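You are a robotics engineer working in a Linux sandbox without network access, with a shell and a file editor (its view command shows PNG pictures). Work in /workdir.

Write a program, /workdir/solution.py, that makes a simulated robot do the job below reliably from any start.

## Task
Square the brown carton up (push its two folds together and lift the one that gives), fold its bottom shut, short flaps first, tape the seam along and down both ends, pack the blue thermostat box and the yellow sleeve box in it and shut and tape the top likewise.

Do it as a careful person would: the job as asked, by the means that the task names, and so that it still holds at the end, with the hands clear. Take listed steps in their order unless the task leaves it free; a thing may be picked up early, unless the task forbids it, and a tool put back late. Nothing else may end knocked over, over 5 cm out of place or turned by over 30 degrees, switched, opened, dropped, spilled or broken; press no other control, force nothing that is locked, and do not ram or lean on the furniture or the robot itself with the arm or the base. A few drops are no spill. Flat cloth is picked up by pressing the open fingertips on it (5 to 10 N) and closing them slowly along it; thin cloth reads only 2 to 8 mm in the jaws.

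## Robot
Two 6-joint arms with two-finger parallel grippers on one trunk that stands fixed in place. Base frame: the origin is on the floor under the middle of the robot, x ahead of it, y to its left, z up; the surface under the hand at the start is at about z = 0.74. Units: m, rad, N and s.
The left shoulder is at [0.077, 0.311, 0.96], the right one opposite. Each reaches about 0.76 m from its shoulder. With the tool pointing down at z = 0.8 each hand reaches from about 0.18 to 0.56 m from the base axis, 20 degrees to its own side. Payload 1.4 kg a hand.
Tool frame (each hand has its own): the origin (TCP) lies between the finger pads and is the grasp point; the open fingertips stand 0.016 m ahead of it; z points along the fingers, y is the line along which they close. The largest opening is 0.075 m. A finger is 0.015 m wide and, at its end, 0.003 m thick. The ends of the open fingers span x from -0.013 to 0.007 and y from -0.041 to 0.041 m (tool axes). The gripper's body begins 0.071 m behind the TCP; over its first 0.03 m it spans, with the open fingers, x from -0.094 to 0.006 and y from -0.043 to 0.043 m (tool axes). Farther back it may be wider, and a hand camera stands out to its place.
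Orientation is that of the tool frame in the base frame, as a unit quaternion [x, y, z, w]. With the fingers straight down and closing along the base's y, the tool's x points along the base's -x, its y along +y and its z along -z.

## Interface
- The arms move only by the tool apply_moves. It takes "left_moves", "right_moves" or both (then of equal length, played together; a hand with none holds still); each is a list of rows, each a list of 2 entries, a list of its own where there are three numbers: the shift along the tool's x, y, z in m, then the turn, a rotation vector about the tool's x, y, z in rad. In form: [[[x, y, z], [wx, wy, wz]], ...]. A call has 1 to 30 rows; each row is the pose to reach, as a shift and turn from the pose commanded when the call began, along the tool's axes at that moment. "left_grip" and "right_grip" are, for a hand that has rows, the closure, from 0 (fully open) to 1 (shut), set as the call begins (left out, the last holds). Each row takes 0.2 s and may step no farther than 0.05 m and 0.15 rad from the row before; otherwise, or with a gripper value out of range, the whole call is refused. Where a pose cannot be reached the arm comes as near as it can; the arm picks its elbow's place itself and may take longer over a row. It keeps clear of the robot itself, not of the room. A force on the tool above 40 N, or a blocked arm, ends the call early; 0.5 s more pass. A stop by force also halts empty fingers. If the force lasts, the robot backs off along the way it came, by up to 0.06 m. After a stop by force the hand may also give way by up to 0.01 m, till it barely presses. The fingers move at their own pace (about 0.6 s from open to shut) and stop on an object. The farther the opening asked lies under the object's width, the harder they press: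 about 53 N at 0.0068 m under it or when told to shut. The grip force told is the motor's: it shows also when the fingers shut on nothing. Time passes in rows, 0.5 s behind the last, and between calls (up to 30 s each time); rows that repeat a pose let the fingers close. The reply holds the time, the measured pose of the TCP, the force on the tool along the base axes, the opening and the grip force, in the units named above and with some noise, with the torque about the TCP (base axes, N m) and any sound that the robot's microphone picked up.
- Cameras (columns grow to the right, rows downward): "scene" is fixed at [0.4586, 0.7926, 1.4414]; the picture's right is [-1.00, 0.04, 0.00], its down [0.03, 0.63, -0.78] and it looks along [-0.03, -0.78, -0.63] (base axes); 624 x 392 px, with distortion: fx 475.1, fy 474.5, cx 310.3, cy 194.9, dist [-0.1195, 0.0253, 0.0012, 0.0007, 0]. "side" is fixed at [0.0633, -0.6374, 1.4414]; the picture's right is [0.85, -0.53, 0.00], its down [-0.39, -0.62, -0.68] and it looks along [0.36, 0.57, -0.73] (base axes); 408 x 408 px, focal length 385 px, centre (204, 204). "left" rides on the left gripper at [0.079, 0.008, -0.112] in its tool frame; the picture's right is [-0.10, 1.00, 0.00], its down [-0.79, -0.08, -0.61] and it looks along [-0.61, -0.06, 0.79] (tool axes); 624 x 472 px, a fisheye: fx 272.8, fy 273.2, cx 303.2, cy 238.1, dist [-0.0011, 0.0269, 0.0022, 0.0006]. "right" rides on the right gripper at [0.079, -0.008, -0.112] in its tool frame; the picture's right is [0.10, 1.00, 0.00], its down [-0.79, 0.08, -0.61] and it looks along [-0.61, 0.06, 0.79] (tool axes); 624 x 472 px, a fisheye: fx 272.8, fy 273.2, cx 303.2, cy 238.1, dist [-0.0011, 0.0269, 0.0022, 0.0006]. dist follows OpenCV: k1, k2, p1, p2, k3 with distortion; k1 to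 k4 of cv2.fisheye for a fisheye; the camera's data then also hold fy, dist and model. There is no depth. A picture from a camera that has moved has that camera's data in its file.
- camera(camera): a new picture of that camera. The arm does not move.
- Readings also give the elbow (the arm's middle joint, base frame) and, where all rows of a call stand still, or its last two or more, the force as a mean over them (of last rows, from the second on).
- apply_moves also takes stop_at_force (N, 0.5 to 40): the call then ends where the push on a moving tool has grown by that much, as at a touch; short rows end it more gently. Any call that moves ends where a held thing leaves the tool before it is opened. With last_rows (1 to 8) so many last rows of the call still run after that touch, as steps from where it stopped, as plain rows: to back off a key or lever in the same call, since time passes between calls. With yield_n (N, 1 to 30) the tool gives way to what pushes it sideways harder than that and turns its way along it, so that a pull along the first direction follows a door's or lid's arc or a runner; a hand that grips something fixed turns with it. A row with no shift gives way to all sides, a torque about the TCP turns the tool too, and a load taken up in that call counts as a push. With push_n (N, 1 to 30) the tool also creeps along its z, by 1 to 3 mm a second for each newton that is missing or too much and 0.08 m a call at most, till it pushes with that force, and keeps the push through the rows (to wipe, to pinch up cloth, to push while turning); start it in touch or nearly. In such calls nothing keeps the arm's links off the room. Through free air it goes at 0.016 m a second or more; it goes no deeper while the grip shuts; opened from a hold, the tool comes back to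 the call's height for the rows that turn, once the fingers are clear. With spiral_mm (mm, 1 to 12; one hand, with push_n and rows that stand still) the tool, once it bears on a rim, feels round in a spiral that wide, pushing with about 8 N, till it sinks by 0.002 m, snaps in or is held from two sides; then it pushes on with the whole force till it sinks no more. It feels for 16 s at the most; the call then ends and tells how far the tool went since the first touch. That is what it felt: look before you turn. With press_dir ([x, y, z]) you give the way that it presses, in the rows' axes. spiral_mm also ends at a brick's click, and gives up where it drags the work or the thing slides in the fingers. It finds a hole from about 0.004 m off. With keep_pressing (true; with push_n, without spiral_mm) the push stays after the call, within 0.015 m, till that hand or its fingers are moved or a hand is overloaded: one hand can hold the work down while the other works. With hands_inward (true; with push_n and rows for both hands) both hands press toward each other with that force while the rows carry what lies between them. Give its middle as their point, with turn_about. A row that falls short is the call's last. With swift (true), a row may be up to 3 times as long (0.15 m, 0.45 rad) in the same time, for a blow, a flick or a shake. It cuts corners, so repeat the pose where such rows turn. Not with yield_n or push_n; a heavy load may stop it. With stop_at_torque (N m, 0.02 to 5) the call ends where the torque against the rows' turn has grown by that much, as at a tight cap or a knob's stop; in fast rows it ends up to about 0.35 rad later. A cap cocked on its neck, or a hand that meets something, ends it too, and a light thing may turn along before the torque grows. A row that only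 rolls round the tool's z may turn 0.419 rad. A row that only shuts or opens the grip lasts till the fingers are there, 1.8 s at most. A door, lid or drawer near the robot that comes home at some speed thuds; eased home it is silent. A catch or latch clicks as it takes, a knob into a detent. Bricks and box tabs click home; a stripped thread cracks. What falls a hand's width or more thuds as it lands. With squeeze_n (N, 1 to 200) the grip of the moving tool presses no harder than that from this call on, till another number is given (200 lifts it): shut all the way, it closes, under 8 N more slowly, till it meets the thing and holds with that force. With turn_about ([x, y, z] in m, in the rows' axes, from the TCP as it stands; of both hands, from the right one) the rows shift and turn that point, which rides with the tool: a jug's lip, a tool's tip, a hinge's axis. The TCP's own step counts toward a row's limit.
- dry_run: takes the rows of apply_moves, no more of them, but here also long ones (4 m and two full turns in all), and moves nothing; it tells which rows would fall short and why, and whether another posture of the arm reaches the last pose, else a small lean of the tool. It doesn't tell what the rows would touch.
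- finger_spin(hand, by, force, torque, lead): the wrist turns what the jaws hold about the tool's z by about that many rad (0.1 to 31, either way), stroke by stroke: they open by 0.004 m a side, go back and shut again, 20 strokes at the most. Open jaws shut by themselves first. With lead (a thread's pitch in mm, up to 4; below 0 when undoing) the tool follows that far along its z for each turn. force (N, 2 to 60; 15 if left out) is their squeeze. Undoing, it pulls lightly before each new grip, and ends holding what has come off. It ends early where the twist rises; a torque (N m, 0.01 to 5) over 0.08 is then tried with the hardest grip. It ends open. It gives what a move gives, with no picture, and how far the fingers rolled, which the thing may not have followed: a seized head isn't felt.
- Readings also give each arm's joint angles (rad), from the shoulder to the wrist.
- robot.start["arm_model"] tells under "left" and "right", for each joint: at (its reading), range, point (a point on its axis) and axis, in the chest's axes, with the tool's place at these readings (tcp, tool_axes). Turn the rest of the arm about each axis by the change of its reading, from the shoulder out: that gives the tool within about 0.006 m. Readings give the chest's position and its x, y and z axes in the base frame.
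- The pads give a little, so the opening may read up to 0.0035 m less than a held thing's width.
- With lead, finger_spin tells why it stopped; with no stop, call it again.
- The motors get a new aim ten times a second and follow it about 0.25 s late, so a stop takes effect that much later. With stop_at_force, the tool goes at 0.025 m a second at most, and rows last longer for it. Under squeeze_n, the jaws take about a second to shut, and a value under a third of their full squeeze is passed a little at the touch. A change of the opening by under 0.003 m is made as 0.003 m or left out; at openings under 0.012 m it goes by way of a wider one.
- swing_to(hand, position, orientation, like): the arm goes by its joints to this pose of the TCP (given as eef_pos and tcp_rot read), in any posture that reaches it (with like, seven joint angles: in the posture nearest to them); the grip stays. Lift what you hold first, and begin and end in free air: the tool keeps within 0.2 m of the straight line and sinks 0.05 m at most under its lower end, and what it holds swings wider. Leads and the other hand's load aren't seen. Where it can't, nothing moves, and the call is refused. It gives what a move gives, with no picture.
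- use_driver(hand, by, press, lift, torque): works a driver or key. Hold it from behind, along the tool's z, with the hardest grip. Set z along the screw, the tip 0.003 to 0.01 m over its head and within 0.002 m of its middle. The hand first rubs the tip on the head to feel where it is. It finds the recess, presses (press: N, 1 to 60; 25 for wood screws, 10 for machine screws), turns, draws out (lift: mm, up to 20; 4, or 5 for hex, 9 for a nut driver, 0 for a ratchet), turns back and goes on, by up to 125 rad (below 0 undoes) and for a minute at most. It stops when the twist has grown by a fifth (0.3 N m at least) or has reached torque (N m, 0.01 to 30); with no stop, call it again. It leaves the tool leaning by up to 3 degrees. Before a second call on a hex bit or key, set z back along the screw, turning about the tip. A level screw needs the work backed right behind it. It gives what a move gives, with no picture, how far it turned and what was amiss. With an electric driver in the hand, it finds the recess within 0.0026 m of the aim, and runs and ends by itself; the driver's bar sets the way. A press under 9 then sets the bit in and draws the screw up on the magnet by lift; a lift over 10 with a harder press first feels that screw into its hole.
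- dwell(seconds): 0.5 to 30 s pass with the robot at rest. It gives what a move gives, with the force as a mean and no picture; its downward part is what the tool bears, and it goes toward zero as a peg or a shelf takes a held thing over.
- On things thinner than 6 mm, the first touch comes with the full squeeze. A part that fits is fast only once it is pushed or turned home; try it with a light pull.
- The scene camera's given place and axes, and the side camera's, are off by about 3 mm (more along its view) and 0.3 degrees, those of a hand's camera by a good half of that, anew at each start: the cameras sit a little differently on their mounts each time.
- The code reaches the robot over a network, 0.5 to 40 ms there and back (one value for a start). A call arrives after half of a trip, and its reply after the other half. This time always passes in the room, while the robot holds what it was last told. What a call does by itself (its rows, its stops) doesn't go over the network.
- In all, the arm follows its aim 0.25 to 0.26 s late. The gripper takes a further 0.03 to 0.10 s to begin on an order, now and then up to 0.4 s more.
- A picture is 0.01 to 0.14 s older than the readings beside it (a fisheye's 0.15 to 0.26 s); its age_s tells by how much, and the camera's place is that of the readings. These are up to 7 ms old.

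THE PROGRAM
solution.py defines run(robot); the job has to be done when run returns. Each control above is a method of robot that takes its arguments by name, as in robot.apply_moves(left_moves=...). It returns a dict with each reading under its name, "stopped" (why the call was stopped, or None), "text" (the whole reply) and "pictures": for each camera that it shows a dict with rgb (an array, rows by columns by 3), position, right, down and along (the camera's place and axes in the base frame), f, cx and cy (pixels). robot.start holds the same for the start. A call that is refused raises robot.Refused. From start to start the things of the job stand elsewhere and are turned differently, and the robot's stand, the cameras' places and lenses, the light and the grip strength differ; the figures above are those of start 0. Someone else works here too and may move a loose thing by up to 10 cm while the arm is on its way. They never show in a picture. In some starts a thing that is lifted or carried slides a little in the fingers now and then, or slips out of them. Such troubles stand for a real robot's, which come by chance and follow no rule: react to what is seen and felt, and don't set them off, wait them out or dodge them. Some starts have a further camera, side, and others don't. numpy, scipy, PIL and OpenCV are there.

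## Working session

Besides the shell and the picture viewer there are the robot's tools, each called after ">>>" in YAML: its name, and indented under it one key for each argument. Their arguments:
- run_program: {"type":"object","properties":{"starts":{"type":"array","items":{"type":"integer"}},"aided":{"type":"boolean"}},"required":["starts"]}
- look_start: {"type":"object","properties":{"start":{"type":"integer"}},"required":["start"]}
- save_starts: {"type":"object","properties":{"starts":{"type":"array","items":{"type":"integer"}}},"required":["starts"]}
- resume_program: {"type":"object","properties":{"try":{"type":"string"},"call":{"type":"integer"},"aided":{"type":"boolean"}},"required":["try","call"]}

Start 0 reads:
clock: 0.0
left_eef_pos: [0.2601, 0.4585, 0.9961]
left_tcp_rot: [-0.003, 1.0, 0.003, 0.0]
left_wrist_force: [0.4, 1.1, 0.0]
left_moment: [0.01, -0.04, 0.01]
left_gripper_width: 0.0751
left_grasp_force: 0.0
left_joint angles: [-0.572, 0.07, 0.0, 1.689, 1.379, 1.578, -0.567]
left_elbow: [0.092, 0.3209, 1.2229]
right_eef_pos: [0.3168, -0.1042, 0.9525]
right_tcp_rot: [-0.002, 1.0, 0.004, 0.0]
right_wrist_force: [-0.5, -1.3, -0.3]
right_moment: [0.05, -0.02, 0.0]
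right_gripper_width: 0.0751
right_grasp_force: 0.0
right_joint angles: [0.574, 0.333, 0.0, 1.545, 1.26, 1.564, 0.571]
right_elbow: [0.149, -0.242, 1.2089]
chest position: [0.0, -0.0002, 0.9601]
chest axes: [[1.0, 0.0, 0.0], [0.0, 1.0, 0.0], [0.0, 0.0, 1.0]]
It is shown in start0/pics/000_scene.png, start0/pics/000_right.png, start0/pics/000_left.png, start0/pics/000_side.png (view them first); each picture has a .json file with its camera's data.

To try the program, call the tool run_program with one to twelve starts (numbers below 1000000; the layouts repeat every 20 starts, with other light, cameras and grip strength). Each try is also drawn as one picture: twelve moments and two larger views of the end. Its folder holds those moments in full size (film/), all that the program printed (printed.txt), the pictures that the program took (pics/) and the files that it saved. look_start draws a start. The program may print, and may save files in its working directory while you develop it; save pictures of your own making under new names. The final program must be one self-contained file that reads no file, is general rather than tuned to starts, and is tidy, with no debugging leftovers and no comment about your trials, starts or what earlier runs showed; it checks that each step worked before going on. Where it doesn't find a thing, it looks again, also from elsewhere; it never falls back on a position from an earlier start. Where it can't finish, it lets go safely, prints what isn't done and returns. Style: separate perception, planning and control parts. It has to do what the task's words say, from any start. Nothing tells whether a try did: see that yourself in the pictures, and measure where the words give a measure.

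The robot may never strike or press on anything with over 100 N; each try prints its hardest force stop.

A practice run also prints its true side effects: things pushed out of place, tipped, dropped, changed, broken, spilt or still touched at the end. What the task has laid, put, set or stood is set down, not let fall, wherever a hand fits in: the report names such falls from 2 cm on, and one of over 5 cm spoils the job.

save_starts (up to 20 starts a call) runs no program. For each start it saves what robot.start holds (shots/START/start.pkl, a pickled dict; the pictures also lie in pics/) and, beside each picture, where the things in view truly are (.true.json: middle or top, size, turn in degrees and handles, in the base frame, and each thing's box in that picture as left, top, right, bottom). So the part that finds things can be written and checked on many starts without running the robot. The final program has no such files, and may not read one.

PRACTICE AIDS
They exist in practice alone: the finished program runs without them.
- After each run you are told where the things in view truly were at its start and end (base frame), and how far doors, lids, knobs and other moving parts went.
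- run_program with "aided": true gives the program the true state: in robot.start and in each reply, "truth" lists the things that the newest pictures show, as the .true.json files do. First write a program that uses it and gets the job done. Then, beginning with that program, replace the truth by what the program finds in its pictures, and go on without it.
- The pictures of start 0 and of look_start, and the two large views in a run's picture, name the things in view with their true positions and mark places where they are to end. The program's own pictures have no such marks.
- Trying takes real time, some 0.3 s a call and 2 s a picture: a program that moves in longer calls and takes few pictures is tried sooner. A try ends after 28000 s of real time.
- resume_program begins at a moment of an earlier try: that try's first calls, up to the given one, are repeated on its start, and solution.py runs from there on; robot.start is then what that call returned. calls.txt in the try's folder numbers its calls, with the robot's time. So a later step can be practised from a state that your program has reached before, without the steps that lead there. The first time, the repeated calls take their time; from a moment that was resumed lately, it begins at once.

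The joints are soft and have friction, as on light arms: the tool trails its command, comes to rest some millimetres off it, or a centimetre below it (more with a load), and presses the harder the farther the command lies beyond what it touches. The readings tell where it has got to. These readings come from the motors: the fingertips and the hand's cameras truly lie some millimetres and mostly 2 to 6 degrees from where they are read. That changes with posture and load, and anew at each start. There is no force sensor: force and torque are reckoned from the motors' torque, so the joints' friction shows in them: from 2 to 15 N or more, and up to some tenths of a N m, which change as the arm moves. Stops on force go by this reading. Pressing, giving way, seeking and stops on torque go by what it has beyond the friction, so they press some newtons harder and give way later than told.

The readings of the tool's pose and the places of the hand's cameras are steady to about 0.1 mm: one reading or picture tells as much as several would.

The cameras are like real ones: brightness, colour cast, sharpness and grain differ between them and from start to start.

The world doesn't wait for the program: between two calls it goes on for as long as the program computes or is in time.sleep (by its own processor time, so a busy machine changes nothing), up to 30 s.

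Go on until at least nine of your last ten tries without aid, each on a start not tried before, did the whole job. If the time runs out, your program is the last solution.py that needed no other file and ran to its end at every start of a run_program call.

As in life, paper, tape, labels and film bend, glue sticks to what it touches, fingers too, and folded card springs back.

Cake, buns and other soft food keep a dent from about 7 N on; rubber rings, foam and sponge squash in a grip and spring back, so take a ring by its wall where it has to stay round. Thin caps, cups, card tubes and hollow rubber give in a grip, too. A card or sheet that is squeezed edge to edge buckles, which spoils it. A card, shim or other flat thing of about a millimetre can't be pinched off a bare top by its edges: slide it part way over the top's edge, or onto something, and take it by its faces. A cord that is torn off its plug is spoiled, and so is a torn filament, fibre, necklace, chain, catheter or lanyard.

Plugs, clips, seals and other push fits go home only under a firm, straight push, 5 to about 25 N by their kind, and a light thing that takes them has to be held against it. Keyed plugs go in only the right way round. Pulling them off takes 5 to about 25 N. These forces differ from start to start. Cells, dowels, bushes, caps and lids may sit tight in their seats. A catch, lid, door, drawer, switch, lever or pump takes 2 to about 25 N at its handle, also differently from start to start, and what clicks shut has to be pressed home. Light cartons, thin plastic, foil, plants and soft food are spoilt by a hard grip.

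```bash
cd /workdir; ls -laR . | head -60; cat start0/pics/*.json; nproc; free -g; python3 -V
```

```text
.:
total 16
drwxr-xr-x  4 agent agent 4096 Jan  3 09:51 .
drwxr-xr-x 22 root  root  4096 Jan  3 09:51 ..
drwxr-xr-x  2 agent agent 4096 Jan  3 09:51 pics
drwxr-xr-x  3 agent agent 4096 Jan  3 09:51 start0

./pics:
total 8
drwxr-xr-x 2 agent agent 4096 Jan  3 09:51 .
drwxr-xr-x 4 agent agent 4096 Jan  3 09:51 ..

./start0:
total 12
drwxr-xr-x 3 agent agent 4096 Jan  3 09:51 .
drwxr-xr-x 4 agent agent 4096 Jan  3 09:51 ..
drwxr-xr-x 2 agent agent 4096 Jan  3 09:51 pics

./start0/pics:
total 1444
drwxr-xr-x 2 agent agent   4096 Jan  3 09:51 .
drwxr-xr-x 3 agent agent   4096 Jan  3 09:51 ..
-rw-r--r-- 1 agent agent    273 Jan  1  1970 000_left.json
-rw-r--r-- 1 agent agent 448062 Jan  1  1970 000_left.png
-rw-r--r-- 1 agent agent    274 Jan  1  1970 000_right.json
-rw-r--r-- 1 agent agent 394256 Jan  1  1970 000_right.png
-rw-r--r-- 1 agent agent    276 Jan  1  1970 000_scene.json
-rw-r--r-- 1 agent agent 366116 Jan  1  1970 000_scene.png
-rw-r--r-- 1 agent agent    199 Jan  1  1970 000_side.json
-rw-r--r-- 1 agent agent 236604 Jan  1  1970 000_side.png
{"position": [0.1814, 0.4648, 1.1084], "right": [0.0911, 0.9958, 0.0065], "down": [0.7879, -0.076, 0.6111], "along": [0.6091, -0.0505, -0.7915], "f": 272.8, "cx": 303.2, "cy": 238.1, "fy": 273.2, "dist": [-0.0011, 0.0269, 0.0022, 0.0006], "model": "fisheye", "age_s": 0.22}{"position": [0.2387, -0.1124, 1.0645], "right": [-0.1015, 0.9948, 0.008], "down": [0.7871, 0.0753, 0.6122], "along": [0.6085, 0.0684, -0.7907], "f": 272.8, "cx": 303.2, "cy": 238.1, "fy": 273.2, "dist": [-0.0011, 0.0269, 0.0022, 0.0006], "model": "fisheye", "age_s": 0.203}{"position": [0.4586, 0.7926, 1.4414], "right": [-0.9991, 0.0427, 0.0], "down": [0.0269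, 0.6287, -0.7772], "along": [-0.0332, -0.7765, -0.6293], "f": 475.1, "cx": 310.3, "cy": 194.9, "fy": 474.5, "dist": [-0.1195, 0.0253, 0.0012, 0.0007, 0], "model": "radial", "age_s": 0.132}{"position": [0.0633, -0.6374, 1.4414], "right": [0.8478, -0.5303, 0.0], "down": [-0.3898, -0.6231, -0.6781], "along": [0.3596, 0.5749, -0.7349], "f": 384.6, "cx": 204.0, "cy": 204.0, "age_s": 0.115}2
               total        used        free      shared  buff/cache   available
Mem:               3           0           3           0           0           3
Swap:              0           0           0
Python 3.13.15
```

View /workdir/start0/pics/000_scene.png

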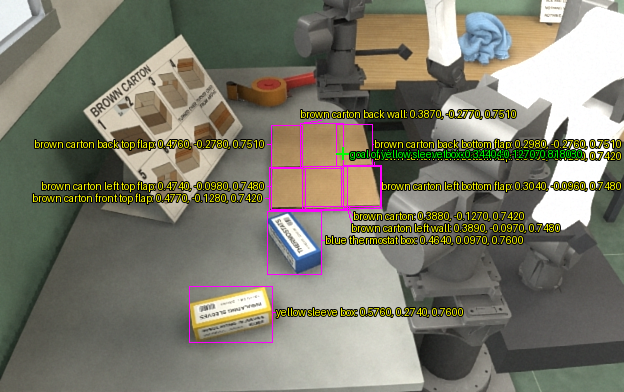

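View /workdir/start0/pics/000_side.png

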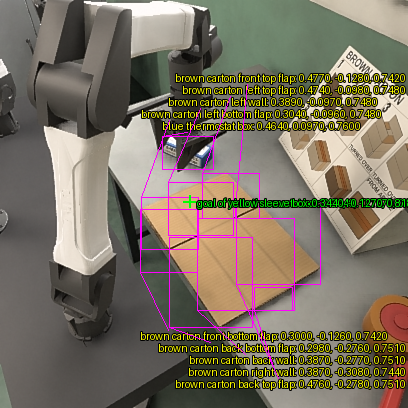

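View /workdir/start0/pics/000_left.png

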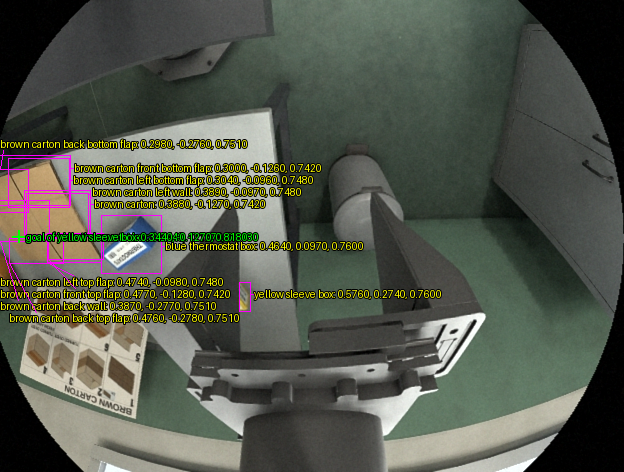

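View /workdir/start0/pics/000_right.png

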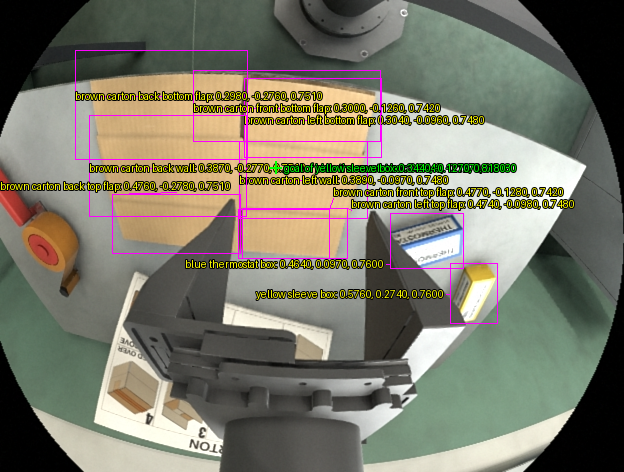

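>>> save_starts:
  starts: [0,1,2,3,4,5,6,7,8,9,10,11,12,13,14,15,16,17,18,19]

```text
shots/0: start.pkl, pics/000_scene.true.json, pics/000_right.true.json, pics/000_left.true.json, pics/000_side.true.json
shots/1: start.pkl, pics/000_scene.true.json, pics/000_right.true.json, pics/000_left.true.json, pics/000_side.true.json
shots/2: start.pkl, pics/000_scene.true.json, pics/000_right.true.json, pics/000_left.true.json, pics/000_side.true.json
shots/3: start.pkl, pics/000_scene.true.json, pics/000_right.true.json, pics/000_left.true.json, pics/000_side.true.json
shots/4: start.pkl, pics/000_scene.true.json, pics/000_right.true.json, pics/000_left.true.json, pics/000_side.true.json
shots/5: start.pkl, pics/000_scene.true.json, pics/000_right.true.json, pics/000_left.true.json, pics/000_side.true.json
shots/6: start.pkl, pics/000_scene.true.json, pics/000_right.true.json, pics/000_left.true.json, pics/000_side.true.json
shots/7: start.pkl, pics/000_scene.true.json, pics/000_right.true.json, pics/000_left.true.json, pics/000_side.true.json
shots/8: start.pkl, pics/000_scene.true.json, pics/000_right.true.json, pics/000_left.true.json, pics/000_side.true.json
shots/9: start.pkl, pics/000_scene.true.json, pics/000_right.true.json, pics/000_left.true.json, pics/000_side.true.json
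shots/10: start.pkl, pics/000_scene.true.json, pics/000_right.true.json, pics/000_left.true.json, pics/000_side.true.json
shots/11: start.pkl, pics/000_scene.true.json, pics/000_right.true.json, pics/000_left.true.json, pics/000_side.true.json
shots/12: start.pkl, pics/000_scene.true.json, pics/000_right.true.json, pics/000_left.true.json, pics/000_side.true.json
shots/13: start.pkl, pics/000_scene.true.json, pics/000_right.true.json, pics/000_left.true.json, pics/000_side.true.json
shots/14: start.pkl, pics/000_scene.true.json, pics/000_right.true.json, pics/000_left.true.json, pics/000_side.true.json
shots/15: start.pkl, pics/000_scene.true.json, pics/000_right.true.json, pics/000_left.true.json, pics/000_side.true.json
shots/16: start.pkl, pics/000_scene.true.json, pics/000_right.true.json, pics/000_left.true.json, pics/000_side.true.json
shots/17: start.pkl, pics/000_scene.true.json, pics/000_right.true.json, pics/000_left.true.json, pics/000_side.true.json
shots/18: start.pkl, pics/000_scene.true.json, pics/000_right.true.json, pics/000_left.true.json, pics/000_side.true.json
shots/19: start.pkl, pics/000_scene.true.json, pics/000_right.true.json, pics/000_left.true.json, pics/000_side.true.json
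```

```bash
cd /workdir; ls -R shots/0; cat shots/0/pics/000_scene.true.json; echo; python3 -c "
import pickle
s=pickle.load(open('shots/0/start.pkl','rb'))
for k,v in s.items():
    if k=='pictures':
        for c,p in v.items():
            print(c,{kk:(vv if kk!='rgb' else vv.shape) for kk,vv in p.items()})
    else: print(k,':',v)
"; pip list 2>/dev/null
```

```text
shots/0:
pics
start.pkl

shots/0/pics:
000_left.json
000_left.png
000_left.true.json
000_right.json
000_right.png
000_right.true.json
000_scene.json
000_scene.png
000_scene.true.json
000_side.json
000_side.png
000_side.true.json
{"time_s": 0.0, "things": [{"name": "brown carton", "centre": [0.388, -0.127, 0.742], "size": [0.21, 0.101, 0.004], "yaw": -91.0, "tilt": 0, "foot_top_z": [0.74, 0.743], "box": [302, 206, 349, 210]}, {"name": "blue thermostat box", "centre": [0.464, 0.097, 0.76], "size": [0.135, 0.054, 0.04], "yaw": -64.0, "tilt": 0, "foot_top_z": [0.74, 0.78], "box": [267, 211, 321, 274]}, {"name": "brown carton inside", "top": [0.344, -0.127, 0.818], "size": [0.198, 0.138], "yaw": -91.0}, {"name": "yellow sleeve box", "centre": [0.576, 0.274, 0.76], "size": [0.135, 0.054, 0.04], "yaw": 14.0, "tilt": 0, "foot_top_z": [0.74, 0.78], "box": [189, 286, 272, 342]}, {"name": "brown carton left bottom flap", "centre": [0.304, -0.096, 0.748], "handles": [[0.274, -0.12, 0.749]], "moves": "turns", "axis": [-0.01, -1.0, 0.03], "pivot": [0.342, -0.097, 0.748], "now": 0.0, "shut_open": [90.0, 0.0], "box": [341, 166, 380, 206]}, {"name": "brown carton front bottom flap", "centre": [0.3, -0.126, 0.742], "handles": [[0.27, -0.092, 0.742]], "moves": "turns", "axis": [0.01, 1.0, 0.0], "pivot": [0.338, -0.127, 0.742], "now": 0.0, "shut_open": [90.0, 0.0], "box": [343, 165, 381, 208]}, {"name": "brown carton left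 wall", "centre": [0.389, -0.097, 0.748], "moves": "turns", "axis": [-1.0, 0.01, 0.0], "pivot": [0.388, -0.172, 0.749], "now": 2.0, "shut_open": [90.0, 0.0], "box": [302, 166, 347, 209]}, {"name": "brown carton left top flap", "centre": [0.474, -0.098, 0.748], "handles": [[0.503, -0.098, 0.748]], "moves": "turns", "axis": [0.01, 1.0, -0.03], "pivot": [0.435, -0.098, 0.748], "now": 0.0, "shut_open": [90.0, 0.0], "box": [271, 168, 305, 209]}, {"name": "brown carton back bottom flap", "centre": [0.298, -0.276, 0.751], "handles": [[0.268, -0.31, 0.751]], "moves": "turns", "axis": [-0.01, -1.0, 0.0], "pivot": [0.336, -0.277, 0.751], "now": 0.0, "shut_open": [90.0, 0.0], "box": [336, 124, 372, 166]}, {"name": "brown carton front top flap", "centre": [0.477, -0.128, 0.742], "handles": [[0.507, -0.129, 0.742]], "moves": "turns", "axis": [-0.01, -1.0, 0.0], "pivot": [0.439, -0.128, 0.742], "now": 0.0, "shut_open": [90.0, 0.0], "box": [269, 167, 302, 210]}, {"name": "brown carton back wall", "centre": [0.387, -0.277, 0.751], "moves": "turns", "axis": [-1.0, 0.01, 0.0], "pivot": [0.386, -0.382, 0.749], "now": 178.0, "shut_open": [90.0, 0.0], "box": [300, 123, 343, 168]}, {"name": "brown carton right wall", "centre": [0.387, -0.308, 0.744], "moves": "turns", "axis": [-1.0, 0.01, 0.0], "pivot": [0.387, -0.232, 0.743], "now": 2.0, "shut_open": [90.0, 0.0]}, {"name": "brown carton back top flap", "centre": [0.476, -0.278, 0.751], "handles": [[0.505, -0.278, 0.751]], "moves": "turns", "axis": [0.01, 1.0, 0.0], "pivot": [0.437, -0.278, 0.751], "now": 0.0, "shut_open": [90.0, 0.0], "box": [271, 125, 302, 168]}]}
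stopped : None
text : clock: 0.0
left_eef_pos: [0.2601, 0.4585, 0.9961]
left_tcp_rot: [-0.003, 1.0, 0.003, 0.0]
left_wrist_force: [0.4, 1.1, 0.0]
left_moment: [0.01, -0.04, 0.01]
left_gripper_width: 0.0751
left_grasp_force: 0.0
left_joint angles: [-0.572, 0.07, 0.0, 1.689, 1.379, 1.578, -0.567]
left_elbow: [0.092, 0.3209, 1.2229]
right_eef_pos: [0.3168, -0.1042, 0.9525]
right_tcp_rot: [-0.002, 1.0, 0.004, 0.0]
right_wrist_force: [-0.5, -1.3, -0.3]
right_moment: [0.05, -0.02, 0.0]
right_gripper_width: 0.0751
right_grasp_force: 0.0
right_joint angles: [0.574, 0.333, 0.0, 1.545, 1.26, 1.564, 0.571]
right_elbow: [0.149, -0.242, 1.2089]
chest position: [0.0, -0.0002, 0.9601]
chest axes: [[1.0, 0.0, 0.0], [0.0, 1.0, 0.0], [0.0, 0.0, 1.0]]
clock : 0.0
left_eef_pos : [0.2601, 0.4585, 0.9961]
left_tcp_rot : [-0.003, 1.0, 0.003, 0.0]
left_wrist_force : [0.4, 1.1, 0.0]
left_moment : [0.01, -0.04, 0.01]
left_gripper_width : 0.0751
left_grasp_force : 0.0
left_joint angles : [-0.572, 0.07, 0.0, 1.689, 1.379, 1.578, -0.567]
left_elbow : [0.092, 0.3209, 1.2229]
right_eef_pos : [0.3168, -0.1042, 0.9525]
right_tcp_rot : [-0.002, 1.0, 0.004, 0.0]
right_wrist_force : [-0.5, -1.3, -0.3]
right_moment : [0.05, -0.02, 0.0]
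right_gripper_width : 0.0751
right_grasp_force : 0.0
right_joint angles : [0.574, 0.333, 0.0, 1.545, 1.26, 1.564, 0.571]
right_elbow : [0.149, -0.242, 1.2089]
chest position : [0.0, -0.0002, 0.9601]
chest axes : [[1.0, 0.0, 0.0], [0.0, 1.0, 0.0], [0.0, 0.0, 1.0]]
scene {'position': array([0.4586, 0.7926, 1.4414]), 'right': array([-0.9991,  0.0427,  0.    ]), 'down': array([ 0.0269,  0.6287, -0.7772]), 'along': array([-0.0332, -0.7765, -0.6293]), 'f': 475.1, 'cx': 310.3, 'cy': 194.9, 'fy': 474.5, 'dist': array([-0.1195,  0.0253,  0.0012,  0.0007,  0.    ]), 'model': 'radial', 'age_s': 0.132, 'rgb': (392, 624, 3)}
right {'position': array([ 0.2387, -0.1124,  1.0645]), 'right': array([-0.1015,  0.9948,  0.008 ]), 'down': array([0.7871, 0.0753, 0.6122]), 'along': array([ 0.6085,  0.0684, -0.7907]), 'f': 272.8, 'cx': 303.2, 'cy': 238.1, 'fy': 273.2, 'dist': array([-0.0011,  0.0269,  0.0022,  0.0006]), 'model': 'fisheye', 'age_s': 0.203, 'rgb': (472, 624, 3)}
left {'position': array([0.1814, 0.4648, 1.1084]), 'right': array([0.0911, 0.9958, 0.0065]), 'down': array([ 0.7879, -0.076 ,  0.6111]), 'along': array([ 0.6091, -0.0505, -0.7915]), 'f': 272.8, 'cx': 303.2, 'cy': 238.1, 'fy': 273.2, 'dist': array([-0.0011,  0.0269,  0.0022,  0.0006]), 'model': 'fisheye', 'age_s': 0.22, 'rgb': (472, 624, 3)}
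side {'position': array([ 0.0633, -0.6374,  1.4414]), 'right': array([ 0.8478, -0.5303,  0.    ]), 'down': array([-0.3898, -0.6231, -0.6781]), 'along': array([ 0.3596,  0.5749, -0.7349]), 'f': 384.6, 'cx': 204.0, 'cy': 204.0, 'age_s': 0.115, 'rgb': (408, 408, 3)}
arm_model : {'left': {'at': [-0.57282, 0.06912, 0.0, 1.69035, 1.37829, 1.57708, -0.56653], 'range': [[-2.58309, 3.01942], [-1.53589, 2.05949], [0.0, 0.0], [0.03491, 3.05433], [-1.53589, 1.53589], [0.03491, 3.10669], [-2.05949, 2.05949]], 'point': [[0.06, 0.3, -0.0409], [0.0768, 0.3108, 0.0], [0.0768, 0.3108, 0.0], [0.0921, 0.3207, 0.2634], [0.3038, 0.4572, 0.2764], [0.3373, 0.4788, 0.2025], [0.3041, 0.4577, 0.1671]], 'axis': [[0.0, 0.0, -1.0], [-0.542, 0.8404, 0.0], [0.0, 0.0, 0.0], [-0.542, 0.8404, 0.0], [-0.542, 0.8404, 0.0], [0.8404, 0.542, 0.0039], [0.0001, -0.0074, 1.0]], 'slides': [False, False, False, False, False, False, False], 'tcp': [0.2601, 0.4584, 0.0361], 'tool_axes': [[-1.0, -0.0063, 0.0001], [-0.0063, 1.0, 0.0074], [-0.0001, 0.0074, -1.0]]}, 'right': {'at': [0.57369, 0.33318, 0.0, 1.54427, 1.25943, 1.56347, 0.57002], 'range': [[-2.58309, 3.01942], [-1.53589, 2.05949], [0.0, 0.0], [0.03491, 3.05433], [-1.53589, 1.53589], [0.03491, 3.10669], [-2.05949, 2.05949]], 'point': [[0.06, -0.3, -0.0409], [0.0768, -0.2891, 0.0], [0.0768, -0.2891, 0.0], [0.1493, -0.2423, 0.2495], [0.3607, -0.1056, 0.2327], [0.3942, -0.084, 0.1589], [0.361, -0.1052, 0.1234]], 'axis': [[0.0, 0.0, 1.0], [-0.5428, 0.8399, 0.0], [0.0, 0.0, 0.0], [-0.5428, 0.8399, 0.0], [-0.5428, 0.8399, 0.0], [-0.8399, -0.5428, -0.0048], [0.0, 0.0088, -1.0]], 'slides': [False, False, False, False, False, False, False], 'tcp': [0.317, -0.1042, -0.0076], 'tool_axes': [[-1.0, -0.0038, 0.0], [-0.0038, 1.0, 0.0088], [0.0, 0.0088, -1.0]]}}
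```

```bash
cd /workdir; mkdir -p v; python3 -c "
import pickle,cv2,numpy as np
for cam in ['scene','right','side']:
    ims=[]
    for i in range(20):
        s=pickle.load(open(f'shots/{i}/start.pkl','rb'))
        if cam in s['pictures']:
            im=s['pictures'][cam]['rgb'][:,:,::-1].copy()
            cv2.putText(im,str(i),(5,25),0,0.8,(0,0,255),2)
            ims.append(im)
            if cam=='scene': print(i,list(s['pictures']),im.shape,s['pictures'][cam]['position'],s['pictures'][cam]['along'], s['chest position'], s['left_eef_pos'],s['right_eef_pos'])
    h=max(i.shape[0] for i in ims);w=max(i.shape[1] for i in ims)
    ims=[cv2.copyMakeBorder(i,0,h-i.shape[0],0,w-i.shape[1],0) for i in ims]
    while len(ims)%9: ims.append(np.zeros_like(ims[0]))
    for k in range(0,len(ims),9):
        cv2.imwrite(f'v/all_{cam}_{k//9}.png',np.vstack([np.hstack(ims[k+r*3:k+r*3+3]) for r in range(3)]))
s=pickle.load(open('shots/0/start.pkl','rb'))
im=s['pictures']['scene']['rgb'][:,:,::-1]
cv2.imwrite('v/a.png',cv2.resize(im[20:240,70:400],None,fx=4.5,fy=4.5,interpolation=cv2.INTER_CUBIC))
"
python3 -c "
import json,glob
for i in range(20):
    d={}
    for f in glob.glob(f'/workdir/shots/{i}/pics/*.true.json'):
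        for t in json.load(open(f))['things']: d[t['name']]=t
    print(i,[(k.replace('brown carton','bc'),v.get('centre',v.get('top')),v.get('size'),v.get('yaw')) for k,v in d.items() if 'flap' not in k and 'wall' not in k])
"
```

```text
0 ['scene', 'right', 'left', 'side'] (392, 624, 3) [0.4586 0.7926 1.4414] [-0.0332 -0.7765 -0.6293] [0.0, -0.0002, 0.9601] [0.2601, 0.4585, 0.9961] [0.3168, -0.1042, 0.9525]
1 ['scene', 'right', 'left', 'side'] (392, 624, 3) [ 0.1344 -0.8145  1.4428] [ 0.3176  0.6883 -0.6522] [-0.0001, 0.0002, 0.9599] [0.2913, 0.4103, 0.9938] [0.3235, -0.2246, 0.9523]
2 ['scene', 'right', 'left', 'side'] (392, 624, 3) [-0.0104  0.6514  1.895 ] [ 0.2975 -0.5425 -0.7856] [0.0001, 0.0, 0.9602] [0.3035, 0.3833, 0.9486] [0.2755, -0.2829, 0.9968]
3 ['scene', 'right', 'left', 'side'] (392, 624, 3) [-0.3027  0.5297  1.9184] [ 0.5063 -0.5258 -0.6835] [-0.0002, 0.0, 0.96] [0.309, 0.3711, 0.9503] [0.2747, -0.3251, 0.9516]
4 ['scene', 'right', 'left', 'side'] (392, 624, 3) [ 0.2482 -0.8198  1.3846] [ 0.0101  0.7729 -0.6344] [0.0001, 0.0001, 0.9599] [0.2692, 0.0536, 0.9521] [0.3516, -0.227, 0.9519]
5 ['scene', 'right', 'left', 'side'] (392, 624, 3) [ 0.0744 -0.8627  1.3642] [ 0.2626  0.7433 -0.6153] [-0.0, 0.0001, 0.96] [0.3074, 0.3776, 0.9889] [0.2602, -0.2968, 1.0104]
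6 ['scene', 'right', 'left', 'side'] (392, 624, 3) [ 0.3523 -0.76    1.4922] [ 0.1334  0.7008 -0.7008] [-0.0002, 0.0002, 0.9597] [0.3526, 0.4916, 0.9519] [0.3246, -0.2241, 0.952]
7 ['scene', 'right', 'left', 'side'] (392, 624, 3) [0.0401 0.427  1.6501] [ 0.3428 -0.6204 -0.7054] [-0.0, -0.0001, 0.9602] [0.307, 0.3772, 0.9512] [0.338, -0.3626, 0.9519]
8 ['scene', 'right', 'left', 'side'] (392, 624, 3) [-0.1143  0.7158  2.3012] [ 0.288  -0.4732 -0.8325] [0.0, -0.0, 0.9601] [0.3033, 0.3845, 0.9501] [0.3239, -0.3682, 0.9518]
9 ['scene', 'right', 'left', 'side'] (392, 624, 3) [0.077  0.5364 1.6473] [ 0.2634 -0.5383 -0.8005] [0.0002, -0.0, 0.9601] [0.2808, 0.4359, 0.9517] [0.2893, -0.1667, 0.9913]
10 ['scene', 'right', 'left', 'side'] (392, 624, 3) [0.6375 0.9042 1.75  ] [-0.1928 -0.7154 -0.6716] [-0.0001, 0.0002, 0.9599] [0.2888, 0.4188, 1.0026] [0.384, -0.2803, 0.9521]
11 ['scene', 'right', 'left', 'side'] (392, 624, 3) [-0.1605 -1.2597  1.8812] [ 0.3721  0.6991 -0.6106] [-0.0, 0.0001, 0.9602] [0.2691, 0.4476, 1.0086] [0.3486, -0.1836, 0.9534]
12 ['scene', 'right', 'left', 'side'] (392, 624, 3) [-0.0308 -0.7135  1.485 ] [ 0.3376  0.6309 -0.6985] [0.0001, -0.0, 0.9601] [0.2967, 0.404, 0.9831] [0.2912, -0.2664, 0.953]
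13 ['scene', 'right', 'left', 'side'] (392, 624, 3) [0.6467 0.5994 1.4813] [-0.2816 -0.7214 -0.6327] [-0.0001, -0.0001, 0.96] [0.3039, 0.3874, 0.9499] [0.3438, -0.2849, 0.9518]
14 ['scene', 'right', 'left', 'side'] (392, 624, 3) [-0.2933  0.7395  2.2773] [ 0.3875 -0.4834 -0.785 ] [0.0001, -0.0001, 0.9599] [0.3016, 0.3903, 0.9489] [0.3167, -0.2345, 0.9894]
15 ['scene', 'right', 'left', 'side'] (392, 624, 3) [0.1918 0.5012 1.6466] [ 0.1535 -0.5246 -0.8374] [0.0002, 0.0001, 0.9601] [0.3004, 0.3972, 0.9521] [0.3198, -0.2307, 0.9866]
16 ['scene', 'right', 'left', 'side'] (392, 624, 3) [ 0.1374 -0.8629  1.365 ] [ 0.3062  0.7352 -0.6047] [0.0, -0.0001, 0.96] [0.2997, 0.3923, 0.9869] [0.3013, -0.2559, 0.9768]
17 ['scene', 'right', 'left', 'side'] (392, 624, 3) [-0.0826 -0.7478  1.4053] [ 0.5946  0.4982 -0.6311] [-0.0, -0.0003, 0.96] [0.3003, 0.3936, 0.9515] [0.2851, -0.273, 1.0064]
18 ['scene', 'right', 'left', 'side'] (392, 624, 3) [ 0.1486 -0.8005  1.42  ] [ 0.1913  0.7114 -0.6762] [-0.0001, 0.0001, 0.96] [0.3588, 0.4842, 0.951] [0.3519, -0.265, 0.9531]
19 ['scene', 'right', 'left', 'side'] (392, 624, 3) [ 0.0625 -0.673   1.4317] [ 0.4508  0.5702 -0.6868] [0.0, -0.0001, 0.9599] [0.2706, 0.4461, 0.9992] [0.3027, -0.1398, 1.0]
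0 [('bc', [0.388, -0.127, 0.742], [0.21, 0.101, 0.004], -91.0), ('blue thermostat box', [0.464, 0.097, 0.76], [0.135, 0.054, 0.04], -64.0), ('bc inside', [0.344, -0.127, 0.818], [0.198, 0.138], -91.0), ('yellow sleeve box', [0.576, 0.274, 0.76], [0.135, 0.054, 0.04], 14.0)]
1 [('bc', [0.388, -0.181, 0.742], [0.21, 0.101, 0.004], -112.0), ('blue thermostat box', [0.28, 0.009, 0.76], [0.135, 0.054, 0.04], 9.0), ('bc inside', [0.347, -0.165, 0.818], [0.198, 0.138], -112.0), ('yellow sleeve box', [0.542, 0.053, 0.76], [0.135, 0.054, 0.04], -23.0), ('leaflet', [0.713, -0.307, 0.873], [0.42, 0.193, 0.265], -95.0)]
2 [('bc', [0.476, -0.274, 0.742], [0.21, 0.101, 0.004], -94.0), ('blue thermostat box', [0.399, -0.067, 0.76], [0.135, 0.054, 0.04], 34.0), ('bc inside', [0.432, -0.271, 0.818], [0.198, 0.138], -94.0), ('yellow sleeve box', [0.58, 0.017, 0.76], [0.135, 0.054, 0.04], 80.0)]
3 [('bc', [0.402, -0.27, 0.742], [0.21, 0.101, 0.004], -87.0), ('blue thermostat box', [0.558, -0.058, 0.76], [0.135, 0.054, 0.04], -14.0), ('bc inside', [0.358, -0.273, 0.818], [0.198, 0.138], -87.0), ('yellow sleeve box', [0.393, -0.032, 0.76], [0.135, 0.054, 0.04], 112.0)]
4 [('bc', [0.314, -0.172, 0.742], [0.21, 0.101, 0.004], -84.0), ('blue thermostat box', [0.305, 0.028, 0.76], [0.135, 0.054, 0.04], -161.0), ('bc inside', [0.27, -0.177, 0.818], [0.198, 0.138], -84.0), ('yellow sleeve box', [0.371, 0.174, 0.76], [0.135, 0.054, 0.04], 172.0), ('leaflet', [0.586, -0.114, 0.873], [0.42, 0.193, 0.265], -89.0)]
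5 [('bc', [0.305, -0.254, 0.742], [0.21, 0.101, 0.004], -86.0), ('blue thermostat box', [0.45, -0.064, 0.76], [0.135, 0.054, 0.04], 109.0), ('bc inside', [0.261, -0.257, 0.818], [0.198, 0.138], -86.0), ('yellow sleeve box', [0.444, 0.124, 0.76], [0.135, 0.054, 0.04], 3.0), ('red tape gun', [0.374, -0.629, 0.769], [0.307, 0.125, 0.058], 21.0)]
6 [('bc', [0.445, -0.155, 0.742], [0.21, 0.101, 0.004], -90.0), ('blue thermostat box', [0.519, 0.013, 0.76], [0.135, 0.054, 0.04], -16.0), ('bc inside', [0.4, -0.155, 0.818], [0.198, 0.138], -90.0), ('yellow sleeve box', [0.487, 0.176, 0.76], [0.135, 0.054, 0.04], 1.0), ('red tape gun', [0.484, -0.591, 0.769], [0.307, 0.125, 0.058], 10.0)]
7 [('bc', [0.381, -0.248, 0.742], [0.21, 0.101, 0.004], -60.0), ('blue thermostat box', [0.63, -0.067, 0.76], [0.135, 0.054, 0.04], -34.0), ('bc inside', [0.342, -0.271, 0.818], [0.198, 0.138], -60.0), ('yellow sleeve box', [0.441, -0.027, 0.76], [0.135, 0.054, 0.04], 6.0), ('red tape gun', [0.529, -0.684, 0.769], [0.307, 0.125, 0.058], 30.0)]
8 [('bc', [0.483, -0.261, 0.742], [0.21, 0.101, 0.004], -85.0), ('blue thermostat box', [0.458, -0.029, 0.76], [0.135, 0.054, 0.04], -123.0), ('bc inside', [0.438, -0.265, 0.818], [0.198, 0.138], -85.0), ('yellow sleeve box', [0.642, -0.093, 0.76], [0.135, 0.054, 0.04], -179.0), ('red tape gun', [0.532, -0.645, 0.769], [0.307, 0.125, 0.058], -11.0)]
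9 [('blue thermostat box', [0.429, 0.009, 0.76], [0.135, 0.054, 0.04], -180.0), ('bc inside', [0.4, -0.155, 0.818], [0.198, 0.138], -90.0), ('yellow sleeve box', [0.477, 0.167, 0.76], [0.135, 0.054, 0.04], 83.0)]
10 [('bc', [0.343, -0.192, 0.742], [0.21, 0.101, 0.004], -74.0), ('blue thermostat box', [0.449, 0.044, 0.76], [0.135, 0.054, 0.04], -178.0), ('bc inside', [0.3, -0.204, 0.818], [0.198, 0.138], -74.0), ('yellow sleeve box', [0.391, 0.171, 0.76], [0.135, 0.054, 0.04], 54.0), ('red tape gun', [0.386, -0.523, 0.769], [0.307, 0.125, 0.058], 19.0), ('leaflet', [0.71, -0.196, 0.873], [0.42, 0.193, 0.265], -93.0)]
11 [('bc', [0.465, -0.143, 0.742], [0.21, 0.101, 0.004], -101.0), ('blue thermostat box', [0.558, 0.046, 0.76], [0.135, 0.054, 0.04], -148.0), ('bc inside', [0.422, -0.134, 0.818], [0.198, 0.138], -101.0), ('yellow sleeve box', [0.498, 0.218, 0.76], [0.135, 0.054, 0.04], 41.0), ('leaflet', [0.769, -0.25, 0.873], [0.42, 0.193, 0.265], -90.0)]
12 [('bc', [0.345, -0.226, 0.742], [0.21, 0.101, 0.004], -102.0), ('blue thermostat box', [0.278, 0.025, 0.76], [0.135, 0.054, 0.04], 143.0), ('bc inside', [0.301, -0.217, 0.818], [0.198, 0.138], -102.0), ('yellow sleeve box', [0.502, 0.158, 0.76], [0.135, 0.054, 0.04], -85.0), ('leaflet', [0.602, -0.258, 0.873], [0.42, 0.193, 0.265], -105.0), ('red tape gun', [0.454, -0.584, 0.769], [0.307, 0.125, 0.058], -5.0)]
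13 [('bc', [0.288, -0.223, 0.742], [0.21, 0.101, 0.004], -65.0), ('blue thermostat box', [0.458, -0.011, 0.76], [0.135, 0.054, 0.04], -38.0), ('bc inside', [0.248, -0.242, 0.818], [0.198, 0.138], -65.0), ('yellow sleeve box', [0.304, 0.138, 0.76], [0.135, 0.054, 0.04], -156.0), ('leaflet', [0.685, -0.221, 0.873], [0.42, 0.193, 0.265], -91.0), ('red tape gun', [0.463, -0.631, 0.769], [0.307, 0.125, 0.058], 15.0)]
14 [('bc', [0.445, -0.255, 0.742], [0.21, 0.101, 0.004], -90.0), ('blue thermostat box', [0.468, -0.081, 0.76], [0.135, 0.054, 0.04], -20.0), ('bc inside', [0.4, -0.255, 0.818], [0.198, 0.138], -90.0), ('yellow sleeve box', [0.517, 0.081, 0.76], [0.135, 0.054, 0.04], -88.0)]
15 [('bc', [0.47, -0.241, 0.742], [0.21, 0.101, 0.004], -89.0), ('blue thermostat box', [0.514, -0.06, 0.76], [0.135, 0.054, 0.04], 163.0), ('bc inside', [0.425, -0.242, 0.818], [0.198, 0.138], -89.0), ('yellow sleeve box', [0.422, 0.086, 0.76], [0.135, 0.054, 0.04], -17.0), ('leaflet', [0.72, -0.27, 0.873], [0.42, 0.193, 0.265], -94.0)]
16 [('bc', [0.423, -0.257, 0.742], [0.21, 0.101, 0.004], -121.0), ('blue thermostat box', [0.394, -0.022, 0.76], [0.135, 0.054, 0.04], 124.0), ('bc inside', [0.385, -0.233, 0.818], [0.198, 0.138], -121.0), ('yellow sleeve box', [0.606, 0.042, 0.76], [0.135, 0.054, 0.04], -168.0)]
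17 [('bc', [0.445, -0.255, 0.742], [0.21, 0.101, 0.004], -90.0), ('blue thermostat box', [0.609, -0.119, 0.76], [0.135, 0.054, 0.04], -86.0), ('bc inside', [0.4, -0.255, 0.818], [0.198, 0.138], -90.0), ('yellow sleeve box', [0.482, 0.125, 0.76], [0.135, 0.054, 0.04], -111.0)]
18 [('bc', [0.295, -0.155, 0.742], [0.21, 0.101, 0.004], -90.0), ('blue thermostat box', [0.447, 0.05, 0.76], [0.135, 0.054, 0.04], -2.0), ('bc inside', [0.25, -0.155, 0.818], [0.198, 0.138], -90.0), ('yellow sleeve box', [0.309, 0.179, 0.76], [0.135, 0.054, 0.04], -102.0), ('leaflet', [0.669, -0.25, 0.873], [0.42, 0.193, 0.265], -90.0)]
19 [('bc', [0.4, -0.152, 0.742], [0.21, 0.101, 0.004], -87.0), ('blue thermostat box', [0.406, 0.105, 0.76], [0.135, 0.054, 0.04], -89.0), ('bc inside', [0.356, -0.154, 0.818], [0.198, 0.138], -87.0), ('yellow sleeve box', [0.52, 0.207, 0.76], [0.135, 0.054, 0.04], -124.0)]
```

View /workdir/v/a.png

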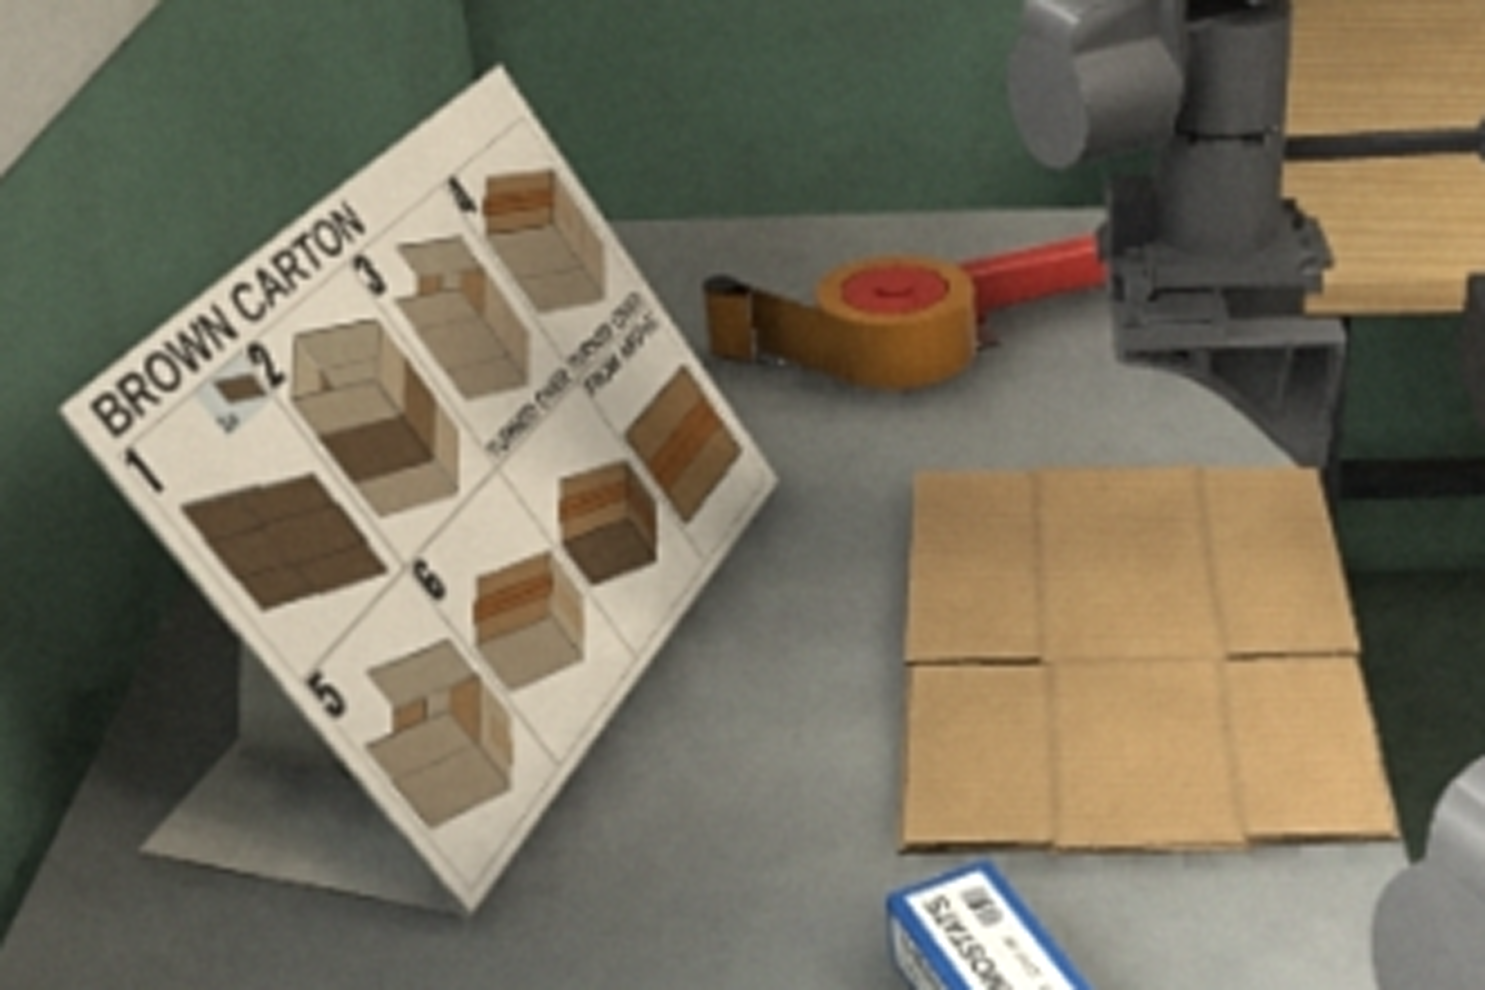

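View /workdir/v/all_scene_0.png

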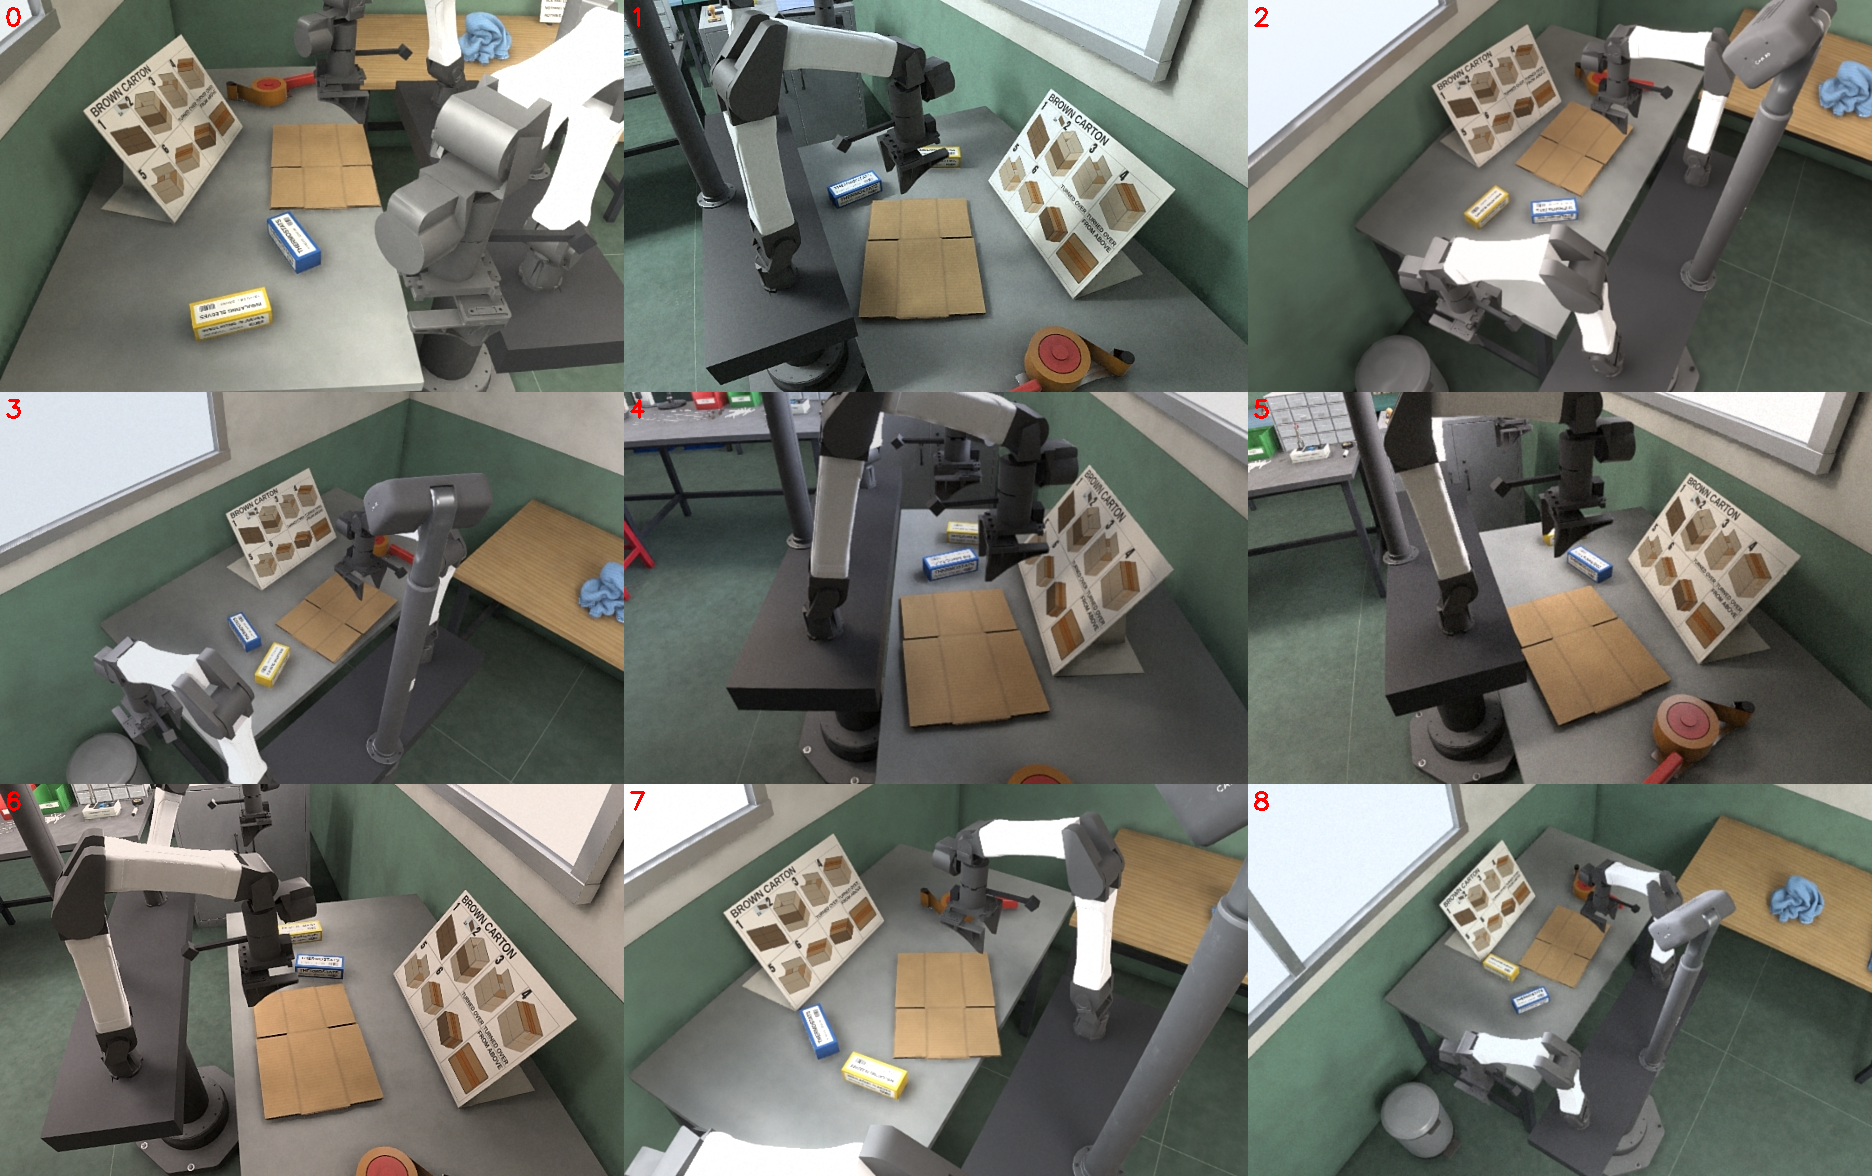

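```bash
cd /workdir; python3 -c "
import pickle,cv2,numpy as np
def g(i,c): return pickle.load(open(f'shots/{i}/start.pkl','rb'))['pictures'][c]['rgb'][:,:,::-1]
a=cv2.resize(g(6,'scene')[90:340,380:590],None,fx=4,fy=4,interpolation=cv2.INTER_CUBIC)
b=cv2.resize(g(5,'scene')[267:392,340:550],None,fx=4,fy=4,interpolation=cv2.INTER_CUBIC)
c=cv2.resize(g(1,'scene')[0:250,150:360][100:225],None,fx=4,fy=4,interpolation=cv2.INTER_CUBIC)
cv2.imwrite('v/a.png',np.hstack([a,np.vstack([b,c])]))
"
```

```text
(no output)
```

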